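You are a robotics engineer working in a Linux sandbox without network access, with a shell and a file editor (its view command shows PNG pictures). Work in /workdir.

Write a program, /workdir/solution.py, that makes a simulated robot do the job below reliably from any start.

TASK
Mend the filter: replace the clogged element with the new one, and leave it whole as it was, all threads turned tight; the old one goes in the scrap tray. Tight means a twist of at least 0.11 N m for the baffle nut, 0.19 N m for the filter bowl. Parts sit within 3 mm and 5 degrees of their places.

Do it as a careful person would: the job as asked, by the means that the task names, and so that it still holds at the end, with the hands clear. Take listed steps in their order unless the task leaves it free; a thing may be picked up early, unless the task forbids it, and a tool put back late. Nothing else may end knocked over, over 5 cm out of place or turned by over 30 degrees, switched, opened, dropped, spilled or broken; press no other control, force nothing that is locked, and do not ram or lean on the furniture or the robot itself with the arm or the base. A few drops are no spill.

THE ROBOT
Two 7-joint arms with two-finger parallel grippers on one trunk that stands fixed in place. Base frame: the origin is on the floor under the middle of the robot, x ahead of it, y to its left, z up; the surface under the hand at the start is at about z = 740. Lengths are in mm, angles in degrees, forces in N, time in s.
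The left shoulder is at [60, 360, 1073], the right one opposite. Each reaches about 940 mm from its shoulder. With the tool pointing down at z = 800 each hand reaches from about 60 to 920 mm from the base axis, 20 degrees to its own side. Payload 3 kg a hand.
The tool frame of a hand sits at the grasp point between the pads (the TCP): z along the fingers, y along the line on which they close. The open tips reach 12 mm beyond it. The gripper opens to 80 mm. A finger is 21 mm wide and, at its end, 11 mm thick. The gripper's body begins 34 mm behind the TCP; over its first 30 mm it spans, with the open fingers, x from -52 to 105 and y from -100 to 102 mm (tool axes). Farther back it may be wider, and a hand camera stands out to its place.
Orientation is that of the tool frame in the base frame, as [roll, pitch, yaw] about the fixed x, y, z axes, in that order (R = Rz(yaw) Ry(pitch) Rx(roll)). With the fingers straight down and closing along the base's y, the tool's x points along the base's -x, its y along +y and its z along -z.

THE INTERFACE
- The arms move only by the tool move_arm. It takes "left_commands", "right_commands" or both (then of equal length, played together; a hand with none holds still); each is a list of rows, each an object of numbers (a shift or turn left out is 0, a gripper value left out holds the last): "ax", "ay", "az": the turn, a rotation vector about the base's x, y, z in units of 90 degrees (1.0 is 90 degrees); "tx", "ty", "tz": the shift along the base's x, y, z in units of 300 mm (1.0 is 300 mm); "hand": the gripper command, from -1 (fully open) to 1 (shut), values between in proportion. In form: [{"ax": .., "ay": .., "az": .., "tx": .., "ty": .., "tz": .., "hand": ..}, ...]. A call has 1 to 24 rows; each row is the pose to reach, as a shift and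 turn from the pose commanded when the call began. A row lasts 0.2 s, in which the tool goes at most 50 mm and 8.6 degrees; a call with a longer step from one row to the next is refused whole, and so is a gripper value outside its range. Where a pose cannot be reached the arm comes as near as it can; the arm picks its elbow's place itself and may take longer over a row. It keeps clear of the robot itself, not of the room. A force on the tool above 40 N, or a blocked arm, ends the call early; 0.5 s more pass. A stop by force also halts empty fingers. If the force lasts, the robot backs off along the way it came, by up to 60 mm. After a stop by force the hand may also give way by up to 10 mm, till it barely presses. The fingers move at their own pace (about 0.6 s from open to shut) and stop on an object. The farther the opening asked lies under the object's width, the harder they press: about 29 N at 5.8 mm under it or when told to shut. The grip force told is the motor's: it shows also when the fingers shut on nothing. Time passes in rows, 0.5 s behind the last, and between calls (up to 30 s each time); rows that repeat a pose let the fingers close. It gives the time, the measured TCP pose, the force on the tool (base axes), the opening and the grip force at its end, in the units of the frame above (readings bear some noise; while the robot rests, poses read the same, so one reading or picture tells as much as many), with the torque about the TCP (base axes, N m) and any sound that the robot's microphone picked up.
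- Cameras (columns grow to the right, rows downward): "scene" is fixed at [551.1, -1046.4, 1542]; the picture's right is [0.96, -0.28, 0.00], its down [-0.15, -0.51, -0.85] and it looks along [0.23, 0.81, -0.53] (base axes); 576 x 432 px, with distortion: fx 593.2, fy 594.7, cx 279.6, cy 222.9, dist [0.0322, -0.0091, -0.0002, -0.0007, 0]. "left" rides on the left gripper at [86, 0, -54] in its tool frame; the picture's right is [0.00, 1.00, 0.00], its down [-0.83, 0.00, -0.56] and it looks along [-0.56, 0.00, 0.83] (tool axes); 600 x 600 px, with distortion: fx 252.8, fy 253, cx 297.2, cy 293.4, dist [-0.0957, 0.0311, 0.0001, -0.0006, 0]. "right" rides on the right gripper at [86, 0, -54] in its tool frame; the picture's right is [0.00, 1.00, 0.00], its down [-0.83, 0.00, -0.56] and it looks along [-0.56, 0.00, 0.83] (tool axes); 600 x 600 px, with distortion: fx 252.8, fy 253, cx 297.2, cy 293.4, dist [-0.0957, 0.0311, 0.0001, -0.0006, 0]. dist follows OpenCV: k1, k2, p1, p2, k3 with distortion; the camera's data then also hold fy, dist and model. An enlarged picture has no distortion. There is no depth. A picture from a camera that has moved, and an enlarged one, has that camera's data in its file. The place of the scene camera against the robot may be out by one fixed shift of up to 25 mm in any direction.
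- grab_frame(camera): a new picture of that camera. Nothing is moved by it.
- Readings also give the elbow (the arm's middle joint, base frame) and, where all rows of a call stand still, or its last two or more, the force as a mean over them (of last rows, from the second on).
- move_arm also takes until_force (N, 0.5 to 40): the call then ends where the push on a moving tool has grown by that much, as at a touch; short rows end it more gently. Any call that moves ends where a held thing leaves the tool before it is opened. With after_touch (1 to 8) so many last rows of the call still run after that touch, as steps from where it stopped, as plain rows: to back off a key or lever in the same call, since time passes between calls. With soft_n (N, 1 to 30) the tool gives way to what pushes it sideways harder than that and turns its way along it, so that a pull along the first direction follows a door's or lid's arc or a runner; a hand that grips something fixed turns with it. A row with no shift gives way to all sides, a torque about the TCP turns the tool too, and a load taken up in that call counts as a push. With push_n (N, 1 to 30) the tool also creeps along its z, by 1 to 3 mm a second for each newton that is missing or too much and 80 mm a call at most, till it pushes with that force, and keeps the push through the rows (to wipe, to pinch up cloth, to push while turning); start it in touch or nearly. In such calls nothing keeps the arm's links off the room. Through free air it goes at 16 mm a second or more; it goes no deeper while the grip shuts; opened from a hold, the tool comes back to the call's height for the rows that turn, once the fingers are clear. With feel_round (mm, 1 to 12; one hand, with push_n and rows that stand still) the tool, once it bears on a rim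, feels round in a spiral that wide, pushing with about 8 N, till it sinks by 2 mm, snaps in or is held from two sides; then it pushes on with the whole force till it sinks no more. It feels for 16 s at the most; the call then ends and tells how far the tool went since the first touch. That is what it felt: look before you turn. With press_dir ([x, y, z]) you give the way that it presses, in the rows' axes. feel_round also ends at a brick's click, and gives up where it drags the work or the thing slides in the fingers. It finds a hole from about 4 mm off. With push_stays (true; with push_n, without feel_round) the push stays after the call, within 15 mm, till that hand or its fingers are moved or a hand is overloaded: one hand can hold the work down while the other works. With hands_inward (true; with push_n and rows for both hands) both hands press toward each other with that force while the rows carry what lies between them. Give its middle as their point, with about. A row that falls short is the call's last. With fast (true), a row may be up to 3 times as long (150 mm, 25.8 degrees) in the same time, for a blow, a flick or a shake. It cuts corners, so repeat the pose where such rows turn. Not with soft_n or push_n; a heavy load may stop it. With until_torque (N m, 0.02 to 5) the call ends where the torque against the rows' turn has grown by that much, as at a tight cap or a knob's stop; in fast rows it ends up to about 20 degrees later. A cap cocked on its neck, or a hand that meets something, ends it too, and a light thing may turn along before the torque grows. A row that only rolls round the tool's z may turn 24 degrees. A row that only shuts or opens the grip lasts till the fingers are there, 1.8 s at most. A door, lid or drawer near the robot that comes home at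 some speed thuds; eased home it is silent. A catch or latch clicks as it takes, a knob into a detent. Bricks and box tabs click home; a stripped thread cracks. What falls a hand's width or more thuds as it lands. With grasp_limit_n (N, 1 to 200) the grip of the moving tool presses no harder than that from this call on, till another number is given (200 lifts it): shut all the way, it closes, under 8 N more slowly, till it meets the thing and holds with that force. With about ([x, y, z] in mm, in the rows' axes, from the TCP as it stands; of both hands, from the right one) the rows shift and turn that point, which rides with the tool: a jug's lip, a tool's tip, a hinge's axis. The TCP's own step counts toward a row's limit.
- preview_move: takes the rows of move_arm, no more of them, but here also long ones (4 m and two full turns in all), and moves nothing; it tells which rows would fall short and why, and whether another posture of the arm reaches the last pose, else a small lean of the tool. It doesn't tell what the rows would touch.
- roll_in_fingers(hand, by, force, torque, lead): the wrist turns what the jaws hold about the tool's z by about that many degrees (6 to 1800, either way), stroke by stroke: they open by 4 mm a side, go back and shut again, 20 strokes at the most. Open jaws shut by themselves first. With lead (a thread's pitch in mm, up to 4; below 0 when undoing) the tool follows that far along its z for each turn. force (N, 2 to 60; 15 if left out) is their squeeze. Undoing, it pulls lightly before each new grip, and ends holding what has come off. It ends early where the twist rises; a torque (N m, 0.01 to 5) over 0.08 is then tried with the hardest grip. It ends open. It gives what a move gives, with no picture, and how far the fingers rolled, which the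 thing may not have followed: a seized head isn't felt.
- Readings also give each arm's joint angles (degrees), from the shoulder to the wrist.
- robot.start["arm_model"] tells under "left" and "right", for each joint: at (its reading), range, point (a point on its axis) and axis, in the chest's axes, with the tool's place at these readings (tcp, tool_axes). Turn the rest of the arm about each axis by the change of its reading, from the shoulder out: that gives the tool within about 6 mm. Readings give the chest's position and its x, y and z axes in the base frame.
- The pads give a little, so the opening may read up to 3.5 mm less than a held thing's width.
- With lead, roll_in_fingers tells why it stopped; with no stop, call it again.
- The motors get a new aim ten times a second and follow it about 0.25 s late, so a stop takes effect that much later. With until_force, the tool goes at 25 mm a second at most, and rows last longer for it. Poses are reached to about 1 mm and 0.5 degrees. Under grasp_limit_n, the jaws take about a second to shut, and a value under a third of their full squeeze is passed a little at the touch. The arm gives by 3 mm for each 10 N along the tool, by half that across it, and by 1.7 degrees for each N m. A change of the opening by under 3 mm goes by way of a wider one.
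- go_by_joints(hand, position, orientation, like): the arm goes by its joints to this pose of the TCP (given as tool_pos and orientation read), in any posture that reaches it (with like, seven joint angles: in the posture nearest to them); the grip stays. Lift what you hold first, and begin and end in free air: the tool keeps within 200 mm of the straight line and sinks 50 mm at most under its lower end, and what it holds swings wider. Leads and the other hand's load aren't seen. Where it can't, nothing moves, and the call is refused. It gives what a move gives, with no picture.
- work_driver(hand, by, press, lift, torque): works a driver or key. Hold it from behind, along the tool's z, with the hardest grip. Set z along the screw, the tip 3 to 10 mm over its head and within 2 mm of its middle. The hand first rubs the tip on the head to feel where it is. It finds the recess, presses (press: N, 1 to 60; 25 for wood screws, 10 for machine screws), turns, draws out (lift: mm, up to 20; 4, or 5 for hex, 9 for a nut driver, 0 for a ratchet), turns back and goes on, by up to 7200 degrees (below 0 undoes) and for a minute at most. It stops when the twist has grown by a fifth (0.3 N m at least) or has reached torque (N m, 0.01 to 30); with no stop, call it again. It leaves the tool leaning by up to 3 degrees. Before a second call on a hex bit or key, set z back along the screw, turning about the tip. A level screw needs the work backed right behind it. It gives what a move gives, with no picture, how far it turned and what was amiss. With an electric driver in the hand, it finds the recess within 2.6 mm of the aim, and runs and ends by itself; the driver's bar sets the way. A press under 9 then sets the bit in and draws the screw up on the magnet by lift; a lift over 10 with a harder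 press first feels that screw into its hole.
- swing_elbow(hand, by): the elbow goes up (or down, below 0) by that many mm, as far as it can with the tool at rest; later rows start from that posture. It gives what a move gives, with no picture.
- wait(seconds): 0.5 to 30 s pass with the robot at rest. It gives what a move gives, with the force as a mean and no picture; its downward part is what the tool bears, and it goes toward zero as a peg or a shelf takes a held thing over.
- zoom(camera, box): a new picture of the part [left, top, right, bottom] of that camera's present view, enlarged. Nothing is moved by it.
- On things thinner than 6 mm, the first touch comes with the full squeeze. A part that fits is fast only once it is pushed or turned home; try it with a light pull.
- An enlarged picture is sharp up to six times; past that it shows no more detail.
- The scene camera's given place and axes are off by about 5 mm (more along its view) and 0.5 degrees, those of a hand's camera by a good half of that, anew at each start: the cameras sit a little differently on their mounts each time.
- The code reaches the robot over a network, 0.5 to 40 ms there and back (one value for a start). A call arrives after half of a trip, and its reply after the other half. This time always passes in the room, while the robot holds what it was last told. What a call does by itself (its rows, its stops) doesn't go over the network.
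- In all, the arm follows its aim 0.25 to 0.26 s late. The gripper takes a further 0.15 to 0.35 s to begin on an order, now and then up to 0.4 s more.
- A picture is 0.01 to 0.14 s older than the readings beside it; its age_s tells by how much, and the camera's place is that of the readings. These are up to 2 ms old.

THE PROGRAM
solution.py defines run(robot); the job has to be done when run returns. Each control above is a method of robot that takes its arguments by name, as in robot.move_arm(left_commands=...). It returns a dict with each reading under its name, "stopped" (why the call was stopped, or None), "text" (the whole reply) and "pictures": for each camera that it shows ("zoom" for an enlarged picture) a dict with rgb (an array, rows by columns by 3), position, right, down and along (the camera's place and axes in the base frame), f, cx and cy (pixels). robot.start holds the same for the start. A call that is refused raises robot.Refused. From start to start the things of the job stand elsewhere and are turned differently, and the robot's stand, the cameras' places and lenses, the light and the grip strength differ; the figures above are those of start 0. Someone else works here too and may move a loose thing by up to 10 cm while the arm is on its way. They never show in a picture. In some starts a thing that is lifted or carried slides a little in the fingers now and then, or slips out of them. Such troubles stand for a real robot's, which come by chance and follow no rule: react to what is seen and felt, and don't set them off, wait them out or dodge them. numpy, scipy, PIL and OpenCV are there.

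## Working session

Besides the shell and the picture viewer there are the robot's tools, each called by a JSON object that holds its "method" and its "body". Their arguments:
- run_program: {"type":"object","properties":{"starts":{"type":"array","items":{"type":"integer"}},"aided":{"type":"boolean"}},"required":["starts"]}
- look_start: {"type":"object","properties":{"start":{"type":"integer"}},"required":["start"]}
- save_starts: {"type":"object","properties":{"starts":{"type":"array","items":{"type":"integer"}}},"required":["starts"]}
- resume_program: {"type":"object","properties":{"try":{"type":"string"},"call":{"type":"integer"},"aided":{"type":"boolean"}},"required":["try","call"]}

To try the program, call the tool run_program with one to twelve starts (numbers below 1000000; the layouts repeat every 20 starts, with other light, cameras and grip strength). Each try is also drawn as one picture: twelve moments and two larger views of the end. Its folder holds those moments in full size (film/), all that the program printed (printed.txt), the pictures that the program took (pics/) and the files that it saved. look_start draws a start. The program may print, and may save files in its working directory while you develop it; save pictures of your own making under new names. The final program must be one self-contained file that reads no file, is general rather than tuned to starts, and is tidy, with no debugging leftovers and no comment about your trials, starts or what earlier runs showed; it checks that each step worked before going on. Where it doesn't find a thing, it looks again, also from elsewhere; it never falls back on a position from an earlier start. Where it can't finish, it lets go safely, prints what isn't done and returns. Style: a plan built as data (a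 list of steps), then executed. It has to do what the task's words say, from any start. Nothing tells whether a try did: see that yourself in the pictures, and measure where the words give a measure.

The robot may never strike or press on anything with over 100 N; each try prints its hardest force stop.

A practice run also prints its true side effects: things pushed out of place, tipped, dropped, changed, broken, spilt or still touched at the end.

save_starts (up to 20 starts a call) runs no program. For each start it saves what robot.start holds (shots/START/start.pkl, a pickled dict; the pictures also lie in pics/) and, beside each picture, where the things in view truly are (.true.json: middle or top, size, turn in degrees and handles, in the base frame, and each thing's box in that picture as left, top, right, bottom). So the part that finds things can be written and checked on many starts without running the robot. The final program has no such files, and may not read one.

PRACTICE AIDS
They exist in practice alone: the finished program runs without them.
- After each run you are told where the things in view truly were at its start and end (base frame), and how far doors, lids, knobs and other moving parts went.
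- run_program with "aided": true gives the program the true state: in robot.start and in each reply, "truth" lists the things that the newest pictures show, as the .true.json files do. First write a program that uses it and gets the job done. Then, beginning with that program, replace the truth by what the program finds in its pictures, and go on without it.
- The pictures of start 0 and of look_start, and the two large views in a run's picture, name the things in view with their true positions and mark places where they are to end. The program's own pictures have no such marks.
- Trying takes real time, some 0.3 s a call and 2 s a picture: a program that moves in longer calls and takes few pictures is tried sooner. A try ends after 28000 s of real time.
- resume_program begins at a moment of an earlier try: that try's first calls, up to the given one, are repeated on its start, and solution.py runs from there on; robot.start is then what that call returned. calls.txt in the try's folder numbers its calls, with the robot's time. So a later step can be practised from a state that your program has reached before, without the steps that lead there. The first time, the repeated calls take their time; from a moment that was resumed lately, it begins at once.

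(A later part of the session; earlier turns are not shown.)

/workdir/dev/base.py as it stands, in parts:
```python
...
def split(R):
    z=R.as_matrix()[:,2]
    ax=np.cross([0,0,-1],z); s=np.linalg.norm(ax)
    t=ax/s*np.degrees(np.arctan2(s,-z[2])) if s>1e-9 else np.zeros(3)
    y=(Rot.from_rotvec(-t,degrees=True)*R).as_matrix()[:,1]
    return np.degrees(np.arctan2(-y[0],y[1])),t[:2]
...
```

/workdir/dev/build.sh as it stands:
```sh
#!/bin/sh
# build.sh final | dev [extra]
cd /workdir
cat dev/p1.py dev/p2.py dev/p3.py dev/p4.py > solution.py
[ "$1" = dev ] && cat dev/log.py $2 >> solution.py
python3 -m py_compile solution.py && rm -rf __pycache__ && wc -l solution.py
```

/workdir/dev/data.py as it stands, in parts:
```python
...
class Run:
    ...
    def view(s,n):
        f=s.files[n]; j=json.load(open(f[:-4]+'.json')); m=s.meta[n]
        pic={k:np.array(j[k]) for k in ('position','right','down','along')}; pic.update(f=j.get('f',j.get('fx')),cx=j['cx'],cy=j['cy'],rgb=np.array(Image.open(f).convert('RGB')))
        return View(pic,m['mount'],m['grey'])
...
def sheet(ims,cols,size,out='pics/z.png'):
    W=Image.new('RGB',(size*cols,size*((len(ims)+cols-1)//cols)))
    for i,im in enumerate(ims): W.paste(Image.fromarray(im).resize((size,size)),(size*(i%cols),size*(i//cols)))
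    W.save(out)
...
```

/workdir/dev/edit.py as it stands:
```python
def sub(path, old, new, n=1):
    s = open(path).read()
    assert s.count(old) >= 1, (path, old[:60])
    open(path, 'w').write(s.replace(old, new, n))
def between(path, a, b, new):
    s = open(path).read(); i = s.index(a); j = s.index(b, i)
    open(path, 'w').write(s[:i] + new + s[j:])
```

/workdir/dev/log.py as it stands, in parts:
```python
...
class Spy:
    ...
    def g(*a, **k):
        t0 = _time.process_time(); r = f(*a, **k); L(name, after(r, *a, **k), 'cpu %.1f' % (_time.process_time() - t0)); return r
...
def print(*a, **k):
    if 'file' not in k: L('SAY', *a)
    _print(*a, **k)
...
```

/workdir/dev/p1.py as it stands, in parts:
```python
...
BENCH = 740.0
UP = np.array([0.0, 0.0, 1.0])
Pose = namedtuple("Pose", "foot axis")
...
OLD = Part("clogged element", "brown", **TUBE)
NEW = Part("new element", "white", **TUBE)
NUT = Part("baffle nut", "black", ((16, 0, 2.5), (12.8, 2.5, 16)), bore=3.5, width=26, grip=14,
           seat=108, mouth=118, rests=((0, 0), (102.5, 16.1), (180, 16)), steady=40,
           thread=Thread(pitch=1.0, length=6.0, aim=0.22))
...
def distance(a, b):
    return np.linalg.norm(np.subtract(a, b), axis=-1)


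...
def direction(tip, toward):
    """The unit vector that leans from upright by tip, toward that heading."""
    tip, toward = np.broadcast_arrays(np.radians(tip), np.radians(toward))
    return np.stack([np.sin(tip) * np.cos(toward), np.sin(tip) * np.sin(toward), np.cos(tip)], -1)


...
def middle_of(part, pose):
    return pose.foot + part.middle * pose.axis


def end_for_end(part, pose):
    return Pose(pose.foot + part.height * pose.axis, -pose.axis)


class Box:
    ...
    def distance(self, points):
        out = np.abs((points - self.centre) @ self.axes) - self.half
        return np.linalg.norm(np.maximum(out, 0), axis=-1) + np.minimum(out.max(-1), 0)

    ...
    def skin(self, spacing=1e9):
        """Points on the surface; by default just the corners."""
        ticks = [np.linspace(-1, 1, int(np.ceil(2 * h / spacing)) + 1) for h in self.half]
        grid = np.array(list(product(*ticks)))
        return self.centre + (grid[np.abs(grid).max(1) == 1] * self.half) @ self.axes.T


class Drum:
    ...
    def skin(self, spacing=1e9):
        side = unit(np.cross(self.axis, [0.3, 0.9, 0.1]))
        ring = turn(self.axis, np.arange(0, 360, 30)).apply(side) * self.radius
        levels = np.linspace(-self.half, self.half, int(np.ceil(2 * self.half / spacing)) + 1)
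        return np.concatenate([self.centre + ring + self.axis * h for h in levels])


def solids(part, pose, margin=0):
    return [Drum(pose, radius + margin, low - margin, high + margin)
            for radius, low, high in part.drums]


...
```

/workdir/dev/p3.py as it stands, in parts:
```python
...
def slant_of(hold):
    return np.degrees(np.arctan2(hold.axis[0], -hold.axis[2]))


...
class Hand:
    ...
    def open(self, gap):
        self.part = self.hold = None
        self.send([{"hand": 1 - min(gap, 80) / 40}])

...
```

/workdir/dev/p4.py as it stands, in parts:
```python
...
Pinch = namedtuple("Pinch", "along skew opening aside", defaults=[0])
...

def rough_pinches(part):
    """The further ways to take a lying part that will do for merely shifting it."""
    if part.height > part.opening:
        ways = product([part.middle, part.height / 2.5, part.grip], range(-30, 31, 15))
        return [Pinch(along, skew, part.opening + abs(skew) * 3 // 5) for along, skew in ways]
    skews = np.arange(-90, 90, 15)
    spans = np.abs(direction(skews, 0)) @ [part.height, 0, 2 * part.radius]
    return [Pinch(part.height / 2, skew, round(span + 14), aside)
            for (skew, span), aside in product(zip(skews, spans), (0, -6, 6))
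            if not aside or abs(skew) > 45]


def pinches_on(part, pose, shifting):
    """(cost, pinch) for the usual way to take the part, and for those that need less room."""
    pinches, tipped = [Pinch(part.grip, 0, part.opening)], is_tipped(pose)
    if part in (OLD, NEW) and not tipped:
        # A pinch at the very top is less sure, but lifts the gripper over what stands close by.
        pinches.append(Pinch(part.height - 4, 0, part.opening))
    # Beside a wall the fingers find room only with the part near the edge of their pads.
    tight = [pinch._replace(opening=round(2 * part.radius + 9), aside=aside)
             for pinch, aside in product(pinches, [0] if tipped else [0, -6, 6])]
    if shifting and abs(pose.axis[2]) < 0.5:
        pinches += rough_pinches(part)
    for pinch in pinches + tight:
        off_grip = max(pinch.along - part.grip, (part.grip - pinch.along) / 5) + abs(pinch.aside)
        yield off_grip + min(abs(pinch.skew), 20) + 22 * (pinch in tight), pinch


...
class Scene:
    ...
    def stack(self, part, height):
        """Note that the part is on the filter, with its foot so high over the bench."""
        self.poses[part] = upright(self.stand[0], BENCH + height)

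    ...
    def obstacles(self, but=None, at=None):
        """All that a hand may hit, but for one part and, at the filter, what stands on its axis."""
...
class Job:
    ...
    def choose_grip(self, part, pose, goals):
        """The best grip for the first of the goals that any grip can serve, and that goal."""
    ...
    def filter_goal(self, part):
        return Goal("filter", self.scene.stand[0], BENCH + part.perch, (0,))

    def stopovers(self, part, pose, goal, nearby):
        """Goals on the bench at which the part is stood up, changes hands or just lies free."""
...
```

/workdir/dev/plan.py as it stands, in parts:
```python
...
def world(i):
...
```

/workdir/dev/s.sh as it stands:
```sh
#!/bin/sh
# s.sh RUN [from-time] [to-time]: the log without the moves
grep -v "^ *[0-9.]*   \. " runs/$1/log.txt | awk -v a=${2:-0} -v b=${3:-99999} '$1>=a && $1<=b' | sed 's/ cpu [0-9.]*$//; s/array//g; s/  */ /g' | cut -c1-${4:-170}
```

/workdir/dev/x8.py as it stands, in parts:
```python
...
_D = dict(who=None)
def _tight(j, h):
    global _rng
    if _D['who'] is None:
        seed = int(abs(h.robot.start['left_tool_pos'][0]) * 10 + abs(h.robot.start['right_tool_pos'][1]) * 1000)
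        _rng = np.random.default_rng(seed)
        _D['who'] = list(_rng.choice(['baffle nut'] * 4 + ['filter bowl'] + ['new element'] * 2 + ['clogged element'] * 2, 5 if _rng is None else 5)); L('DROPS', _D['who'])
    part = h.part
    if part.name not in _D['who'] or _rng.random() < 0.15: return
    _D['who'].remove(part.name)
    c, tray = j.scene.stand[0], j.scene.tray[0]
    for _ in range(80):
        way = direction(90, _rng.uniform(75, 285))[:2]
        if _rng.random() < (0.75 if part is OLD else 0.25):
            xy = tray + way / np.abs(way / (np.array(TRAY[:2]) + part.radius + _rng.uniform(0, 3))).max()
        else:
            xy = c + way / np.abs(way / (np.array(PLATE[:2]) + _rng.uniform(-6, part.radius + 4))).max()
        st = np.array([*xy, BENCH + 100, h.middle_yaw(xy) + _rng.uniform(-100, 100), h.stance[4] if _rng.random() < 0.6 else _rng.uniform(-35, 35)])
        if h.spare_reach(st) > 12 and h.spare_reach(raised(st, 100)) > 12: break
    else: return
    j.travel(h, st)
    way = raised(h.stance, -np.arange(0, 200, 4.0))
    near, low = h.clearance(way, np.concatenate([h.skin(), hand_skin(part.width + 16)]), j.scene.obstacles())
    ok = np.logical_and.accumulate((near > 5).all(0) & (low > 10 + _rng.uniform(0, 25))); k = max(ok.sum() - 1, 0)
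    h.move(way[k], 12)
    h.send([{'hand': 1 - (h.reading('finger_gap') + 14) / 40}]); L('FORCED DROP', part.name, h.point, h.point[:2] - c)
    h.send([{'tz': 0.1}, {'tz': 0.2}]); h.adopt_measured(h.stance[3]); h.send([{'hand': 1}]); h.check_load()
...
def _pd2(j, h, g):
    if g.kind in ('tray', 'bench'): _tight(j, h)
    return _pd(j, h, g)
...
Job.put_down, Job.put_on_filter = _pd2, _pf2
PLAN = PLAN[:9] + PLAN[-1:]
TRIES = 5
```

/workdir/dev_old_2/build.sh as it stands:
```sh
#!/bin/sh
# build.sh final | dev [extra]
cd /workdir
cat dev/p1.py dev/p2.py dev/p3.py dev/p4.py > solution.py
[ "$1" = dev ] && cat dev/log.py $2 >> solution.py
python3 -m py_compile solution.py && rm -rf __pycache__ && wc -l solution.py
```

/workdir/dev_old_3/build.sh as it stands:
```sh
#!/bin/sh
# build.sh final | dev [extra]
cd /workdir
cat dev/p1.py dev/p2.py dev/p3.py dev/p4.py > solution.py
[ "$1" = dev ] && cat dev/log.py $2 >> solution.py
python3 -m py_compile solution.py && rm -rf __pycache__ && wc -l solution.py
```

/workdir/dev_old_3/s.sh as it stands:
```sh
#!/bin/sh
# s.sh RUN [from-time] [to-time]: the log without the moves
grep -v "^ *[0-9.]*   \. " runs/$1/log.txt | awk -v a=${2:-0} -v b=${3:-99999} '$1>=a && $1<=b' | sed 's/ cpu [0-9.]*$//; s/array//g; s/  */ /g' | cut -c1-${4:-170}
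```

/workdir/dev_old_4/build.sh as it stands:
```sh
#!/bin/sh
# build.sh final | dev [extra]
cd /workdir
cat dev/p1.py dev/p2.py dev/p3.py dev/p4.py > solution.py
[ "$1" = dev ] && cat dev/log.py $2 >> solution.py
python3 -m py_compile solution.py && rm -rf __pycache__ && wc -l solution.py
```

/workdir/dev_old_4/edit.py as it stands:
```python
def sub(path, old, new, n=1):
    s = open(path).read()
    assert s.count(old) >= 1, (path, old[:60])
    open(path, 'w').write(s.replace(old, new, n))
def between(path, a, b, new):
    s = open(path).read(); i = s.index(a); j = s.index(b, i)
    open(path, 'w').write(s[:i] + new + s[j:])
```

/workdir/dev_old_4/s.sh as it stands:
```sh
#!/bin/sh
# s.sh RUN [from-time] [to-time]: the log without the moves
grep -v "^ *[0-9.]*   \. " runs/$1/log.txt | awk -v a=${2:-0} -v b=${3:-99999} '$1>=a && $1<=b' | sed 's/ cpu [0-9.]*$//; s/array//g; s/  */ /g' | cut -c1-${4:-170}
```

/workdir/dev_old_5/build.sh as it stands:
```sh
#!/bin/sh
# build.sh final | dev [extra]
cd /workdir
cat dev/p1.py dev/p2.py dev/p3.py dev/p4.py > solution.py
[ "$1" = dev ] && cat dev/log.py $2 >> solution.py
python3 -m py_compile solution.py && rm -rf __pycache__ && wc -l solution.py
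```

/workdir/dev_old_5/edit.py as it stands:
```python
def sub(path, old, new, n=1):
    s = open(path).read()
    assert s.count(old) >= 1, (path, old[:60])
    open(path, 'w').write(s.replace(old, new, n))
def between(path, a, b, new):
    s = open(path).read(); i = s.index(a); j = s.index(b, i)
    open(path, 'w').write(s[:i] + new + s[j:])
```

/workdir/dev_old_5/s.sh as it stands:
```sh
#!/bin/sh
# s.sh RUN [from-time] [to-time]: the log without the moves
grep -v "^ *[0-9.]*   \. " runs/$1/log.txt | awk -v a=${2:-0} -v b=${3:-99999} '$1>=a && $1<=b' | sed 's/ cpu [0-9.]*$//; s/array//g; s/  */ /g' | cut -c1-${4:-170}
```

```bash
cd /workdir; cat > /tmp/c.py <<'E'
exec(open('/workdir/dev/plan.py').read().split("if __name__")[0])
def one(a):
    i,k=a; part=NUT; j,c=world(i); s=j.scene; rng=np.random.default_rng([i,k]); s.poses={}; s.stack(NEW,76)
    for _ in range(100):
        flip=rng.random()<0.4; r=12.8 if flip else 16; th=rng.uniform(20 if flip else 16,32)
        side=rng.choice([180,180,180,90,270,0]); e=direction(90,side); al=np.cross(UP,e)
        half,L=(45,60) if side in (0,180) else (60,45)
        f=np.r_[c,BENCH+r*np.sin(np.radians(th))]+e*(half+8/np.tan(np.radians(th))-r*np.cos(np.radians(th)))+al*rng.uniform(-L+5,L-5)
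        pose=Pose(f,direction(th,side))
        if flip: pose=end_for_end(part,pose)
        pts=np.concatenate([d.skin(4) for d in solids(part,pose)])
        if min(b.distance(pts).min() for b in s.obstacles(part))>-0.5: break
    s.poses[part]=pose; goal=j.filter_goal(part); t=time.process_time()
    grip,gl=j.choose_grip(part,pose,chain([goal],j.stopovers(part,pose,goal,True)))
    return (i,side,flip,round(th),(middle_of(part,pose)[:2]-c).round(),grip and (gl.kind,tuple(grip.pinch),grip.stance[3:],round(slant_of(grip.hold))),round(time.process_time()-t,1))
if __name__=='__main__':
    from multiprocessing import Pool
    with Pool(2) as P: R=P.map(one,[(i,k) for i in range(20) for k in range(2)],1)
    for r in sorted(R,key=lambda r:r[1:3]): print(*r)
E
OMP_NUM_THREADS=1 timeout 500 python3 /tmp/c.py
```

```text
4 0 False 24 [ 51. -46.] None 2.3
5 0 False 24 [52. 35.] None 2.3
6 0 False 21 [ 53. -14.] None 1.7
10 0 True 29 [52. 29.] None 2.4
11 0 True 31 [51. 13.] None 2.4
12 0 True 25 [54. 52.] None 2.1
18 0 True 29 [ 52. -46.] None 2.6
0 90 False 25 [-25.  66.] ('filter', (14, 0, 46, 0), array([-90.,  -8.]), 17) 0.5
16 90 False 17 [27. 73.] None 2.1
17 90 False 19 [-32.  71.] ('filter', (14, 0, 46, 0), array([-90., -16.]), 3) 0.3
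1 90 True 27 [27. 68.] None 2.5
5 90 True 25 [ 7. 69.] None 2.3
11 90 True 26 [38. 68.] None 2.3
0 180 False 25 [-51. -50.] ('filter', (14, 0, 46, 0), array([ -0., -24.]), 1) 0.4
1 180 False 31 [-49. -49.] ('filter', (14, 0, 46, 0), array([  0., -24.]), 7) 0.4
2 180 False 30 [-49. -51.] ('filter', (14, 0, 46, 0), array([180.,  24.]), -6) 0.6
6 180 False 26 [-50. -11.] ('filter', (14, 0, 46, 0), array([ -0., -24.]), 2) 0.5
7 180 False 18 [-57.  37.] ('filter', (14, 0, 46, 0), array([  0., -24.]), -6) 0.4
9 180 False 21 [-54. -31.] ('filter', (14, 0, 46, 0), array([ -0., -24.]), -3) 0.4
9 180 False 22 [-53.  16.] ('filter', (14, 0, 46, 0), array([  0., -24.]), -2) 0.4
14 180 False 22 [-53. -40.] ('filter', (14, 0, 46, 0), array([  0., -24.]), -2) 0.4
15 180 False 29 [-49.  50.] ('filter', (14, 0, 46, 0), array([  0., -24.]), 5) 0.6
16 180 False 16 [-59. -41.] ('filter', (14, 0, 46, 0), array([  0., -24.]), -8) 0.4
17 180 False 19 [-56.  15.] ('filter', (14, 0, 46, 0), array([  0., -24.]), -5) 0.4
18 180 False 29 [-49. -54.] ('filter', (14, 0, 46, 0), array([ -0., -24.]), 5) 0.5
19 180 False 31 [-49.  48.] ('filter', (14, 0, 46, 0), array([  0., -24.]), 7) 0.6
19 180 False 16 [-59.  23.] ('filter', (14, 0, 46, 0), array([  0., -24.]), -8) 0.4
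2 180 True 24 [-55.  45.] ('shift', (14, 0, 46, 0), array([180.,  48.]), -156) 2.6
3 180 True 23 [-55.  -9.] ('shift', (14, 0, 46, 0), array([180.,  40.]), -163) 3.2
8 180 True 32 [-51. -32.] None 2.3
8 180 True 28 [-53. -48.] None 2.2
12 180 True 31 [-51.  35.] None 2.6
13 180 True 31 [-51.  24.] None 2.8
13 180 True 26 [-53.  31.] None 2.5
15 180 True 21 [-56.  35.] ('shift', (14, 0, 46, 0), array([180.,  32.]), -169) 4.3
4 270 False 23 [-35. -67.] ('filter', (14, 0, 46, 0), array([-90.,  12.]), -11) 0.4
10 270 False 19 [-28. -70.] ('filter', (14, 0, 46, 0), array([ 90., -16.]), 3) 0.4
3 270 True 25 [ -6. -69.] None 2.6
7 270 True 30 [-40. -67.] None 1.8
14 270 True 27 [-25. -68.] None 3.2
```

```bash
cd /workdir; cat > /tmp/e.py <<'E'
import sys; sys.path.insert(0,'/workdir/dev')
from edit import *
sub('dev/p4.py','''def rough_pinches(part):
    """The further ways to take a lying part that will do for merely shifting it."""
    if part.height > part.opening:
''','''def rough_pinches(part, pose):
    """The further ways to take a propped or lying part that will do for merely shifting it."""
    if abs(pose.axis[2]) > 0.5:
        along = part.grip if pose.axis[2] > 0 else part.height / 4
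        return [Pinch(along, skew, part.opening) for skew in range(-60, 61, 20)]
    if part.height > part.opening:
''')
sub('dev/p4.py','''    if shifting and abs(pose.axis[2]) < 0.5:
        pinches += rough_pinches(part)
''','''    if tipped and shifting:
        pinches += rough_pinches(part, pose)
''')
E
python3 /tmp/e.py; OMP_NUM_THREADS=1 timeout 500 python3 /tmp/c.py | sed 's/np.int64//; s/array//'
```

```text
4 0 False 24 [ 51. -46.] None 5.7
5 0 False 24 [52. 35.] None 5.5
6 0 False 21 [ 53. -14.] None 4.3
10 0 True 29 [52. 29.] None 6.6
11 0 True 31 [51. 13.] None 6.7
12 0 True 25 [54. 52.] None 5.3
18 0 True 29 [ 52. -46.] None 5.8
0 90 False 25 [-25.  66.] ('filter', (14, 0, 46, 0), ([-90.,  -8.]), 17) 0.5
16 90 False 17 [27. 73.] None 5.6
17 90 False 19 [-32.  71.] ('filter', (14, 0, 46, 0), ([-90., -16.]), 3) 0.4
1 90 True 27 [27. 68.] ('shift', (4.0, 0, 46, 0), ([-90., -16.]), -169) 3.4
5 90 True 25 [ 7. 69.] None 6.6
11 90 True 26 [38. 68.] None 5.8
0 180 False 25 [-51. -50.] ('filter', (14, 0, 46, 0), ([ -0., -24.]), 1) 0.5
1 180 False 31 [-49. -49.] ('filter', (14, 0, 46, 0), ([  0., -24.]), 7) 0.5
2 180 False 30 [-49. -51.] ('filter', (14, 0, 46, 0), ([180.,  24.]), -6) 0.8
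6 180 False 26 [-50. -11.] ('filter', (14, 0, 46, 0), ([ -0., -24.]), 2) 0.6
7 180 False 18 [-57.  37.] ('filter', (14, 0, 46, 0), ([  0., -24.]), -6) 0.5
9 180 False 21 [-54. -31.] ('filter', (14, 0, 46, 0), ([ -0., -24.]), -3) 0.5
9 180 False 22 [-53.  16.] ('filter', (14, 0, 46, 0), ([  0., -24.]), -2) 0.5
14 180 False 22 [-53. -40.] ('filter', (14, 0, 46, 0), ([  0., -24.]), -2) 0.5
15 180 False 29 [-49.  50.] ('filter', (14, 0, 46, 0), ([  0., -24.]), 5) 0.6
16 180 False 16 [-59. -41.] ('filter', (14, 0, 46, 0), ([  0., -24.]), -8) 0.4
17 180 False 19 [-56.  15.] ('filter', (14, 0, 46, 0), ([  0., -24.]), -5) 0.4
18 180 False 29 [-49. -54.] ('filter', (14, 0, 46, 0), ([ -0., -24.]), 5) 0.5
19 180 False 31 [-49.  48.] ('filter', (14, 0, 46, 0), ([  0., -24.]), 7) 0.5
19 180 False 16 [-59.  23.] ('filter', (14, 0, 46, 0), ([  0., -24.]), -8) 0.3
2 180 True 24 [-55.  45.] ('shift', (4.0, 0, 46, 0), ([  0., -24.]), 180) 4.1
3 180 True 23 [-55.  -9.] ('shift', (4.0, 0, 46, 0), ([ -0., -24.]), 179) 4.6
8 180 True 32 [-51. -32.] ('shift', (4.0, 0, 46, 0), ([180.,  40.]), -172) 3.6
8 180 True 28 [-53. -48.] ('shift', (4.0, 0, 46, 0), ([  0., -24.]), -176) 3.0
12 180 True 31 [-51.  35.] ('shift', (4.0, 0, 46, 0), ([-180.,   32.]), -179) 3.8
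13 180 True 31 [-51.  24.] ('shift', (4.0, 0, 46, 0), ([  0., -24.]), -173) 3.2
13 180 True 26 [-53.  31.] ('shift', (4.0, 0, 46, 0), ([  0., -24.]), -178) 3.0
15 180 True 21 [-56.  35.] ('shift', (4.0, 0, 46, 0), ([  0., -24.]), 177) 5.0
4 270 False 23 [-35. -67.] ('filter', (14, 0, 46, 0), ([-90.,  12.]), -11) 0.4
10 270 False 19 [-28. -70.] ('filter', (14, 0, 46, 0), ([ 90., -16.]), 3) 0.4
3 270 True 25 [ -6. -69.] ('shift', (4.0, 0, 46, 0), ([ 90., -16.]), -171) 3.1
7 270 True 30 [-40. -67.] ('shift', (4.0, -20, 46, 0), ([ 70., -16.]), -166) 3.3
14 270 True 27 [-25. -68.] ('shift', (4.0, 0, 46, 0), ([ 90., -16.]), -169) 2.5
```

```bash
cd /workdir; python3 - <<'E'
s=open('dev/x8.py').read()
s=s.replace("_D['who'] = list(_rng.choice(['baffle nut'] * 4 + ['filter bowl'] + ['new element'] * 2 + ['clogged element'] * 2, 5 if _rng is None else 5))","_D['who'] = ['baffle nut'] * 3")
s=s.replace(" or _rng.random() < 0.15: return",": return")
s=s.replace("if _rng.random() < (0.75 if part is OLD else 0.25):","if False:")
s=s.replace("_rng.uniform(75, 285)","_rng.uniform(100, 260)").replace("_rng.uniform(-6, part.radius + 4)","_rng.uniform(2, 10)")
s=s.replace("h.stance[4] if _rng.random() < 0.6 else _rng.uniform(-35, 35)","_rng.uniform(-30, 30)")
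s=s.replace("PLAN = PLAN[:9] + PLAN[-1:]","PLAN = PLAN[:6] + PLAN[8:10] + PLAN[-1:]")
s=s.replace("if g.kind in ('tray', 'bench'): _tight(j, h)","if g.kind in ('tray', 'bench') and (not _D['who'] or len(_D['who']) == 3): _tight(j, h)")
open('dev/x9.py','w').write(s)
E
dev/build.sh dev dev/x9.py
```

```text
1859 solution.py
```

{"method": "run_program", "body": {"starts": [370,371,373,376], "aided": true}}

```text
start 370: the program ran to its end; ended at 548 s after 288 calls; force stops 0; side effects: none; picture: runs/033_start370/film.png
truly, at the start (base frame, mm): new element middle [834.0, -226.0, 756.0], turned -20.0 degrees; baffle nut middle [765.0, -50.0, 856.0], turned -90.0 degrees; filter bowl middle [765.0, -50.0, 852.0], turned -90.0 degrees; clogged element middle [765.0, -50.0, 832.0], turned -90.0 degrees; scrap tray top [805.0, 170.0, 744.0], turned -90.0 degrees
truly, at the end (base frame, mm): new element middle [834.0, -226.0, 756.0], turned -20.0 degrees; baffle nut middle [765.0, -50.0, 856.0], turned -175.0 degrees; filter bowl middle [749.0, -174.0, 790.0], turned 159.0 degrees; clogged element middle [765.0, -50.0, 832.0], turned -90.0 degrees; scrap tray top [805.0, 170.0, 744.0], turned -90.0 degrees
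set the filter bowl aside: the filter bowl slipped out of the fingers
set the baffle nut aside: the baffle nut slipped out of the fingers
put the baffle nut on: the baffle nut slipped out of the fingers
put the baffle nut on: the baffle nut slipped out of the fingers
The filter is mended.

start 371: the program ran to its end; ended at 497 s after 276 calls; force stops 0; side effects: none; picture: runs/033_start371/film.png
truly, at the start (base frame, mm): new element middle [725.0, -232.0, 756.0], turned -131.0 degrees; baffle nut middle [765.0, -50.0, 856.0], turned -90.0 degrees; filter bowl middle [765.0, -50.0, 852.0], turned -90.0 degrees; clogged element middle [765.0, -50.0, 832.0], turned -90.0 degrees; scrap tray top [805.0, 170.0, 744.0], turned -90.0 degrees; scrap tray middle [805.0, 170.0, 757.0], turned -90.0 degrees
truly, at the end (base frame, mm): new element middle [725.0, -232.0, 756.0], turned -131.0 degrees; baffle nut middle [765.0, -50.0, 856.0], turned 78.0 degrees; filter bowl middle [787.0, -164.0, 790.0], turned 156.0 degrees; clogged element middle [765.0, -50.0, 832.0], turned -90.0 degrees; scrap tray top [805.0, 170.0, 744.0], turned -90.0 degrees
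set the filter bowl aside: the filter bowl slipped out of the fingers
set the baffle nut aside: the baffle nut slipped out of the fingers
put the baffle nut on: the baffle nut slipped out of the fingers
put the baffle nut on: the baffle nut slipped out of the fingers
The filter is mended.

start 373: the program ran to its end; ended at 735 s after 365 calls; force stops 0; side effects: none; picture: runs/033_start373/film.png
truly, at the start (base frame, mm): new element middle [708.0, -184.0, 756.0], turned 170.0 degrees; baffle nut middle [765.0, -150.0, 856.0], turned -90.0 degrees; filter bowl middle [765.0, -150.0, 852.0], turned -90.0 degrees; clogged element middle [765.0, -150.0, 832.0], turned -90.0 degrees; scrap tray top [805.0, 70.0, 744.0], turned -90.0 degrees; scrap tray middle [805.0, 70.0, 757.0], turned -90.0 degrees
truly, at the end (base frame, mm): new element middle [708.0, -184.0, 756.0], turned 170.0 degrees; baffle nut middle [765.0, -150.0, 856.0], turned -132.0 degrees; filter bowl middle [775.0, -300.0, 790.0], turned 24.0 degrees; clogged element middle [765.0, -150.0, 832.0], turned -90.0 degrees; scrap tray top [805.0, 70.0, 744.0], turned -90.0 degrees
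set the baffle nut aside: the baffle nut slipped out of the fingers
put the baffle nut on: the baffle nut slipped out of the fingers
put the baffle nut on: the baffle nut slipped out of the fingers
put the baffle nut on: the baffle nut slipped out of the fingers
The filter is mended.

start 376: the program ran to its end; ended at 479 s after 264 calls; force stops 0; side effects: none; picture: runs/033_start376/film.png
truly, at the start (base frame, mm): new element middle [666.0, -261.0, 756.0], turned -17.0 degrees; baffle nut middle [765.0, -100.0, 856.0], turned -90.0 degrees; filter bowl middle [765.0, -100.0, 852.0], turned -90.0 degrees; clogged element middle [765.0, -100.0, 832.0], turned -90.0 degrees; scrap tray top [805.0, 120.0, 744.0], turned -90.0 degrees; scrap tray middle [805.0, 120.0, 757.0], turned -90.0 degrees
truly, at the end (base frame, mm): new element middle [666.0, -261.0, 756.0], turned -17.0 degrees; baffle nut middle [765.0, -100.0, 856.0], turned 55.0 degrees; filter bowl middle [775.0, -344.0, 790.0], turned 124.0 degrees; clogged element middle [765.0, -100.0, 832.0], turned -90.0 degrees; scrap tray top [805.0, 120.0, 744.0], turned -90.0 degrees
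set the baffle nut aside: the baffle nut slipped out of the fingers
put the baffle nut on: the fingers met something on their way to the baffle nut
put the baffle nut on: the baffle nut slipped out of the fingers
put the baffle nut on: the baffle nut slipped out of the fingers
The filter is mended.
```

```bash
cd /workdir; for s in 370 371 373 376; do echo == $s; dev/s.sh 033_start$s 150 9999 170 | grep -v "0\.[0-4][0-9] .*err \[ *-\?[0-9][0-9]\|can_reach\|0.00 \[\|height_on" | grep -i "nut\|grip\|SAY" | sed 's/baffle nut/nut/g' | head -44; done
```

```text
== 370
 181.9 STEP set the nut aside
 190.0 FORCED DROP nut [714.2 11.7 820. ] [-50.8 60.9]
 192.1 SAY set the nut aside: the nut slipped out of the fingers
 194.5 examine nut pic 102 0.64 at [711. 91.8 748. ] tip 0 err [ 0. -0.2 0. ] truetilt 0
 194.5 STEP put the nut on
 194.5 choose_grip right [710.9 91.4 757.5 80. -8. ] slant -8 (14, 0, 46, 0) -> filter [765.1 -49.2]
 208.8 examine nut pic 109 0.68 at [710.7 91.7 748. ] tip 0 err [-0.3 -0.3 0. ] truetilt 0
 213.1 examine nut pic 111 0.61 at [711. 91.5 748. ] tip 0 err [ 0. -0.5 0. ] truetilt 0
 223.8 SAY put the nut on: the nut slipped out of the fingers
 226.4 examine nut pic 120 0.57 at [715.9 85.3 748. ] tip 180 err [-0.1 0.3 0. ] truetilt 180
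 226.4 examine nut pic 125 0.64 at [718.3 87.5 748. ] tip 180 err [2.3 2.5 0. ] truetilt 180
 226.4 choose_grip right [716.5 88.1 758.5 160. 32. ] slant -148 (14, 0, 46, 0) -> stopover [670. 75.]
 271.8 examine nut pic 131 0.60 at [715.7 86.1 748. ] tip 180 err [-0.3 1.1 0. ] truetilt 180
 276.1 examine nut pic 133 0.61 at [716.1 86.1 748. ] tip 180 err [0.1 1.1 0. ] truetilt 180
 300.8 examine nut pic 147 0.61 at [657.2 78.2 754.4] tip 102 err [ 0.2 1.2 -0.6] truetilt 100
 300.8 choose_grip right [662.7 80.1 756.6 19.2 0. ] slant -102 (14, 0, 46, 0) -> shift [670. 75.]
 316.4 examine nut pic 151 0.62 at [657.1 77.5 754.4] tip 102 err [ 0.1 0.5 -0.6] truetilt 100
 321.2 examine nut pic 153 0.62 at [656.5 76.9 754.4] tip 102 err [-0.5 -0.1 -0.6] truetilt 100
 345.2 examine nut pic 167 0.69 at [676.6 76.5 754.4] tip 102 err [-0.4 0.5 -0.6] truetilt 100
 345.2 choose_grip right [668.5 76.4 758.6 180.8 40. ] slant -62 (14, 0, 46, 0) -> stopover [670. 75.]
 355.4 examine nut pic 171 0.72 at [676.7 76.8 754.4] tip 102 err [-0.3 0.8 -0.6] truetilt 100
 359.8 examine nut pic 173 0.65 at [676.7 77.1 754.4] tip 102 err [-0.3 1.1 -0.6] truetilt 100
 384.4 examine nut pic 187 0.72 at [666.9 74.6 748. ] tip 0 err [-0.1 -0.4 0. ] truetilt 0
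 384.4 choose_grip right [666.9 74.6 757.5 80. 0. ] slant -0 (14, 0, 46, 0) -> filter [765.1 -49.2]
 391.7 examine nut pic 191 0.68 at [667.3 74.7 748. ] tip 0 err [ 0.3 -0.3 0. ] truetilt 0
 396.1 examine nut pic 193 0.65 at [667.1 74.2 748. ] tip 0 err [ 0.1 -0.8 0. ] truetilt 0
 411.5 FORCED DROP nut [711.6 -22.9 832. ] [-53.5 26.4]
 413.6 SAY put the nut on: the nut slipped out of the fingers
 415.9 examine nut pic 208 0.68 at [649.1 -1.4 748. ] tip 0 err [0.1 0.6 0. ] truetilt 0
 415.9 choose_grip right [649.1 -1.4 757.5 10. 0. ] slant -0 (14, 0, 46, 0) -> filter [765.1 -49.2]
 425.8 examine nut pic 214 0.68 at [649.2 -1.8 748. ] tip 0 err [0.2 0.2 0. ] truetilt 0
 430.1 examine nut pic 216 0.70 at [649. -1.7 748. ] tip 0 err [0. 0.3 0. ] truetilt 0
 454.7 STEP screw the nut tight
 548.4 SAY The filter is mended.
== 371
 177.6 STEP set the nut aside
 182.6 FORCED DROP nut [710.4 -70.9 824. ] [-54.4 -20.6]
 184.6 SAY set the nut aside: the nut slipped out of the fingers
 186.9 examine nut pic 103 0.68 at [643.7 -59.5 748. ] tip 0 err [-1.3 -0.5 0. ] truetilt 0
 186.9 STEP put the nut on
 186.9 choose_grip right [643.7 -59.5 757.5 30. 0. ] slant -0 (14, 0, 46, 0) -> filter [764.8 -50.4]
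 203.5 examine nut pic 110 0.69 at [644.9 -58.4 748. ] tip 0 err [-0.1 0.6 0. ] truetilt 0
 208.0 examine nut pic 112 0.72 at [645.5 -58.3 748. ] tip 0 err [0.5 0.7 0. ] truetilt 0
 222.9 FORCED DROP nut [737.3 17.8 820. ] [-27.5 68.2]
 225.2 SAY put the nut on: the nut slipped out of the fingers
 227.4 examine nut pic 127 0.65 at [688.9 -38.8 748. ] tip 180 err [-0.1 0.2 0. ] truetilt 180
 227.4 choose_grip right [687.5 -39. 758. 10. -24. ] slant 156 (14, 0, 46, 0) -> stopover [ 745. -390.]
 260.1 examine nut pic 134 0.59 at [689.9 -38.8 748. ] tip 180 err [0.9 0.2 0. ] truetilt 180
 264.8 examine nut pic 136 0.69 at [690.3 -39.1 748. ] tip 180 err [ 1.3 -0.1 0. ] truetilt 180
 289.9 examine nut pic 150 0.67 at [ 759.9 -386.8 754.4] tip 102 err [-0.1 0.2 -0.6] truetilt 100
 289.9 choose_grip right [ 755.7 -392.7 758. 54.5 -24. ] slant 78 (14, 0, 46, 0) -> stopover [ 760. -390.]
 296.9 examine nut pic 154 0.63 at [ 759.6 -386.2 754.4] tip 102 err [-0.4 0.8 -0.6] truetilt 100
 301.8 examine nut pic 156 0.62 at [ 759.3 -387.1 754.4] tip 102 err [-0.7 -0.1 -0.6] truetilt 100
 321.9 examine nut pic 168 0.68 at [ 759. -384.1 748. ] tip 0 err [ 0. -0.1 0. ] truetilt 0
 321.9 choose_grip right [ 759. -384.1 757.5 40. 0. ] slant -0 (14, 0, 46, 0) -> filter [764.8 -50.4]
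 328.2 examine nut pic 172 0.71 at [ 759.8 -383.9 748. ] tip 0 err [0.8 0.1 0. ] truetilt 0
 332.9 examine nut pic 174 0.72 at [ 760.1 -383.4 748. ] tip 0 err [1.1 0.6 0. ] truetilt 0
 350.9 FORCED DROP nut [716. -21.8 824. ] [-48.8 28.6]
 352.9 SAY put the nut on: the nut slipped out of the fingers
 355.2 examine nut pic 188 0.67 at [ 615.2 -100.5 748. ] tip 0 err [ 0.2 -0.5 0. ] truetilt 0
 355.2 choose_grip right [ 615.2 -100.5 757.5 70. 0. ] slant -0 (14, 0, 46, 0) -> filter [764.8 -50.4]
 369.7 examine nut pic 195 0.67 at [ 615.4 -100.2 748. ] tip 0 err [ 0.4 -0.2 0. ] truetilt 0
 374.1 examine nut pic 197 0.70 at [ 615.3 -100.1 748. ] tip 0 err [ 0.3 -0.1 0. ] truetilt 0
 398.4 STEP screw the nut tight
 497.5 SAY The filter is mended.
== 373
 189.9 STEP set the nut aside
 195.4 FORCED DROP nut [ 710.9 -128. 824. ] [-54. 21.8]
 197.4 SAY set the nut aside: the nut slipped out of the fingers
 199.7 examine nut pic 114 0.71 at [ 666.5 -166.1 748. ] tip 0 err [-0.5 -0.1 0. ] truetilt 0
 199.7 STEP put the nut on
 199.7 choose_grip right [ 666. -166.1 757.5 0. -8. ] slant -8 (14, 0, 46, 0) -> filter [ 764.8 -149.8]
 217.6 examine nut pic 121 0.68 at [ 667. -165.5 748. ] tip 0 err [0. 0.5 0. ] truetilt 0
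 221.8 examine nut pic 123 0.69 at [ 666.7 -165.5 748. ] tip 0 err [-0.3 0.5 0. ] truetilt 0
 237.3 FORCED DROP nut [737.1 -81.2 836. ] [-27.8 68.7]
 239.3 SAY put the nut on: the nut slipped out of the fingers
 241.3 examine nut pic 138 0.58 at [692.4 28.2 748. ] tip 180 err [-0.6 0.2 0. ] truetilt 180
 241.3 choose_grip right [690.8 29.2 758.5 150. 32. ] slant -148 (14, 0, 46, 0) -> stopover [670. 30.]
 285.3 examine nut pic 145 0.61 at [692.8 28.2 748. ] tip 180 err [-0.2 0.2 0. ] truetilt 180
 293.1 examine nut pic 150 0.45 at [663.4 103.2 748. ] tip 180 err [-1.6 -0.8 0. ] truetilt 180
 293.1 examine nut pic 155 0.66 at [663. 106.4 748. ] tip 180 err [-2. 2.4 0. ] truetilt 180
 293.1 choose_grip right [661.8 107.8 758.5 130. 32. ] slant -148 (14, 0, 46, 0) -> stopover [670. 75.]
 344.7 examine nut pic 161 0.66 at [663.7 104.3 748. ] tip 180 err [-1.3 0.3 0. ] truetilt 180
 348.4 examine nut pic 163 0.60 at [664.8 103.8 748. ] tip 180 err [-0.2 -0.2 0. ] truetilt 180
 369.1 examine nut pic 176 0.65 at [670.5 63.1 754.4] tip 102 err [-0.5 1.1 -0.6] truetilt 100
 377.1 choose_grip left [ 673.1 69.4 757.2 -113. -16. ] slant 86 (14, 0, 46, 0) -> stopover [670. 60.]
 395.6 examine nut pic 187 0.65 at [670.1 62.1 754.4] tip 102 err [-0.9 0.1 -0.6] truetilt 100
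 400.1 examine nut pic 189 0.73 at [670.2 61.8 754.4] tip 102 err [-0.8 -0.2 -0.6] truetilt 100
 421.0 examine nut pic 203 0.69 at [665. 53.3 748. ] tip 0 err [0. 0.3 0. ] truetilt 0
 428.0 choose_grip right [665. 53.3 757.5 30. 0. ] slant -0 (14, 0, 46, 0) -> filter [ 764.8 -149.8]
 433.4 examine nut pic 208 0.67 at [665. 52.9 748. ] tip 0 err [ 0. -0.1 0. ] truetilt 0
 437.9 examine nut pic 210 0.72 at [665.2 53.2 748. ] tip 0 err [0.2 0.2 0. ] truetilt 0
 454.9 FORCED DROP nut [ 715.8 -198.1 836. ] [-49. -48.3]
 456.9 SAY put the nut on: the nut slipped out of the fingers
 460.0 examine nut pic 226 0.61 at [ 725.6 -314.4 748. ] tip 180 err [-0.4 0.6 0. ] truetilt 180
 460.0 choose_grip right [ 723.4 -314.8 758.6 190. 40. ] slant -140 (14, 0, 46, 0) -> stopover [ 730. -450.]
 486.8 examine nut pic 233 0.55 at [ 726.1 -315.3 748. ] tip 180 err [ 0.1 -0.3 0. ] truetilt 180
 491.1 examine nut pic 235 0.59 at [ 726. -314.5 748. ] tip 180 err [0. 0.5 0. ] truetilt 180
 508.8 SAY put the nut on: the nut slipped out of the fingers
 512.1 examine nut pic 248 0.59 at [ 775.9 -361.6 748. ] tip 180 err [-0.1 -0.6 0. ] truetilt 180
 512.1 choose_grip right [ 775.7 -363. 758. 80. -24. ] slant 156 (14, 0, 46, 0) -> stopover [ 730. -450.]
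 537.4 examine nut pic 255 0.59 at [ 776. -361.7 748. ] tip 180 err [ 0. -0.7 0. ] truetilt 180
 541.8 examine nut pic 257 0.63 at [ 776. -361.2 748. ] tip 180 err [-0. -0.2 0. ] truetilt 180
 567.9 examine nut pic 270 0.66 at [ 732.4 -460.4 754.4] tip 102 err [ 0.4 -0.4 -0.6] truetilt 100
 567.9 choose_grip right [ 730.1 -453.5 758. -71.3 -24. ] slant 78 (14, 0, 46, 0) -> stopover [ 760. -465.]
 574.3 examine nut pic 274 0.61 at [ 731.9 -460.3 754.4] tip 102 err [-0.1 -0.3 -0.6] truetilt 100
 578.7 examine nut pic 276 0.72 at [ 731.9 -459.4 754.4] tip 102 err [-0.1 0.6 -0.6] truetilt 100
 604.4 examine nut pic 288 0.75 at [ 755.7 -463.4 748. ] tip 0 err [-1.3 0.6 0. ] truetilt 0
 604.4 choose_grip right [ 755.7 -463.4 757.5 40. 0. ] slant -0 (14, 0, 46, 0) -> filter [ 764.8 -149.8]
 612.8 examine nut pic 292 0.65 at [ 756.4 -463.7 748. ] tip 0 err [-0.6 0.3 0. ] truetilt 0
== 376
 164.5 STEP set the nut aside
 173.6 FORCED DROP nut [ 746.7 -167.3 840. ] [-19.2 -66.8]
 175.6 SAY set the nut aside: the nut slipped out of the fingers
 177.8 examine nut pic 102 0.64 at [ 733.5 -255.8 748. ] tip 0 err [ 1.5 -0.8 0. ] truetilt 0
 177.8 STEP put the nut on
 177.8 choose_grip right [ 732.1 -255.8 758. 0. -24. ] slant -24 (14, 0, 46, 0) -> stopover [ 760. -375.]
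 203.7 examine nut pic 109 0.67 at [ 733. -255.9 748. ] tip 0 err [ 1. -0.9 0. ] truetilt 0
 209.1 examine nut pic 111 0.70 at [ 733.3 -255.8 748. ] tip 0 err [ 1.3 -0.8 0. ] truetilt 0
 216.9 SAY put the nut on: the fingers met something on their way to the nut
 220.1 examine nut pic 119 0.62 at [ 685.8 -311.4 748. ] tip 0 err [ 0.8 -1.4 0. ] truetilt 0
 220.1 choose_grip right [ 685.8 -311.4 757.5 70. 0. ] slant -0 (14, 0, 46, 0) -> filter [ 765.9 -100.5]
 236.0 examine nut pic 126 0.65 at [ 684.8 -310.4 748. ] tip 0 err [-0.2 -0.4 0. ] truetilt 0
 240.4 examine nut pic 128 0.69 at [ 685.1 -310.1 748. ] tip 0 err [ 0.1 -0.1 0. ] truetilt 0
 255.1 FORCED DROP nut [ 712.2 -166. 832. ] [-53.7 -65.5]
 257.1 SAY put the nut on: the nut slipped out of the fingers
 259.3 examine nut pic 141 0.68 at [ 725.9 -180.6 748. ] tip 0 err [ 0.9 -0.6 0. ] truetilt 0
 259.3 choose_grip None
 259.3 choose_grip right [ 776.2 -255.1 809. 50. 0. ] slant -0 (65.5, 0, 62, 0) -> shift [ 775. -345.]
 305.5 choose_grip right [ 725.6 -181.2 757.4 70. -12. ] slant -12 (14, 0, 46, 0) -> filter [ 765.9 -100.5]
 313.9 examine nut pic 168 0.67 at [ 726.1 -181. 748. ] tip 0 err [ 1.1 -1. 0. ] truetilt 0
 319.0 examine nut pic 170 0.65 at [ 725.4 -181.2 748. ] tip 0 err [ 0.4 -1.2 0. ] truetilt 0
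 333.4 FORCED DROP nut [712.6 -96.9 860. ] [-53.3 3.6]
 335.4 SAY put the nut on: the nut slipped out of the fingers
 337.4 examine nut pic 183 0.66 at [ 630.9 -222.3 748. ] tip 0 err [ 0.9 -0.3 0. ] truetilt 0
 337.4 choose_grip right [ 630.9 -222.3 757.5 110. 0. ] slant -0 (14, 0, 46, 0) -> filter [ 765.9 -100.5]
 351.7 examine nut pic 190 0.72 at [ 630.9 -222.2 748. ] tip 0 err [ 0.9 -0.2 0. ] truetilt 0
 356.0 examine nut pic 192 0.68 at [ 631. -222.6 748. ] tip 0 err [ 1. -0.6 0. ] truetilt 0
 386.7 STEP screw the nut tight
 478.9 SAY The filter is mended.
```

```bash
cd /workdir; awk '$1>=203 && $1<=221' runs/033_start376/log.txt | cut -c1-260; cat > /tmp/a.py <<'E'
exec(open('/workdir/dev/data.py').read())
r=Run('033_start376'); ns=[n for n in sorted(r.files) if 108<=n<=120]
for n in ns: print(n,{k:v['centre'] for k,v in r.meta[n]['truth'].items()})
sheet([r.view(n).picture['rgb'] for n in ns][:6],3,400)
E
OMP_NUM_THREADS=1 timeout 120 python3 /tmp/a.py
```

```text
 203.7   . 108 r 1 H-0.15  [733.6, -256.1, 870.1] [179.9, 23.9, 179.6] F [0.6, 0.0, -0.6] T 0.04 gap 46.5 
 203.7 examine baffle nut pic 109 0.67 at [ 733.  -255.9  748. ] tip 0 err [ 1.  -0.9  0. ] truetilt 0 cpu 3.1
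 209.1   . 110 r 5   [734.2, -255.9, 803.7] [179.9, 23.9, 179.6] F [0.0, -0.7, -0.1] T -0.03 gap 46.5 
 209.1 examine baffle nut pic 111 0.70 at [ 733.3 -255.8  748. ] tip 0 err [ 1.3 -0.8  0. ] truetilt 0 cpu 3.0
 213.0   . 112 r 2   [734.2, -255.1, 788.9] [179.8, 24.0, 179.6] F [0.1, -0.1, 0.6] T -0.02 gap 46.5 
 213.9   . 113 r 2   [732.5, -256.6, 789.5] [179.9, 23.9, 179.6] F [0.1, -0.2, -0.2] T -0.03 gap 46.5 
 214.8   . 114 r 2   [731.9, -256.2, 789.4] [179.9, 23.9, -179.9] F [0.6, 0.2, 0.1] T 0.0 gap 46.5 
 216.9   . 115 r 7  {'until_force': 6} [731.4, -255.5, 761.3] [179.9, 24.0, -179.9] F [-0.3, 0.5, 0.3] T -0.01 gap 46.5 stopped in row 7 (right hand): the force on the tool changed by as much as was asked; the commanded pose now lies on the row's line, as far 
 216.9 SAY put the baffle nut on: the fingers met something on their way to the baffle nut
 217.8   . 116 r 1 H-0.46  [731.4, -255.5, 761.3] [179.9, 24.0, -179.9] F [-0.4, 0.5, 1.1] T 0.04 gap 58.2 
 220.1   . 117 r 9   [731.8, -255.5, 934.6] [-179.6, 24.0, -179.6] F [-1.1, -0.5, 0.3] T -0.01 gap 58.2 
 220.1 examine baffle nut pic 119 0.62 at [ 685.8 -311.4  748. ] tip 0 err [ 0.8 -1.4  0. ] truetilt 0 cpu 3.4
 220.1 examine baffle nut pic 120 0.20 at [802.9  36.5 754.4] tip 102 err [117.9 346.5   6.4] truetilt 0 cpu 3.2
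 220.1 examine baffle nut pic 121 0.00 [ 756. -164.] cpu 3.6
 220.1 height_on_filter baffle nut pic 122 0.00 rise 2.60 (array([ 685., -310.,  748.]), 0) cpu 0.1
 220.1 can_reach True [ 685.8 -311.4  757.5   70.     0. ] [ 765.9 -100.5  871.5   70.     0. ] cpu 0.0
 220.1 choose_grip right [ 685.8 -311.4  757.5   70.     0. ] slant -0 (14, 0, 46, 0) -> filter [ 765.9 -100.5] cpu 1.5
109 {'new element': [666.0, -261.0, 756.0], 'baffle nut': [732.0, -255.0, 748.0], 'filter bowl': [776.0, -254.0, 790.0], 'clogged element': [765.0, -100.0, 832.0], 'scrap tray': [805.0, 120.0, 757.0], 'leaflet': [1050.0, -24.0, 873.0]}
111 {'new element': [666.0, -261.0, 756.0], 'baffle nut': [732.0, -255.0, 748.0], 'filter bowl': [776.0, -254.0, 790.0], 'clogged element': [765.0, -100.0, 832.0], 'scrap tray': [805.0, 120.0, 757.0], 'leaflet': [1050.0, -24.0, 873.0]}
118 {'new element': [666.0, -261.0, 756.0], 'baffle nut': [685.0, -310.0, 748.0], 'filter bowl': [776.0, -254.0, 790.0], 'clogged element': [765.0, -100.0, 832.0], 'scrap tray': [805.0, 120.0, 757.0], 'leaflet': [1050.0, -24.0, 873.0]}
119 {'new element': [666.0, -261.0, 756.0], 'baffle nut': [685.0, -310.0, 748.0], 'filter bowl': [776.0, -254.0, 790.0], 'clogged element': [765.0, -100.0, 832.0], 'scrap tray': [805.0, 120.0, 757.0], 'leaflet': [1050.0, -24.0, 873.0]}
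120 {'new element': [666.0, -261.0, 756.0], 'baffle nut': [685.0, -310.0, 748.0], 'filter bowl': [776.0, -254.0, 790.0], 'clogged element': [765.0, -100.0, 832.0], 'scrap tray': [805.0, 120.0, 757.0], 'leaflet': [1050.0, -24.0, 873.0]}
```

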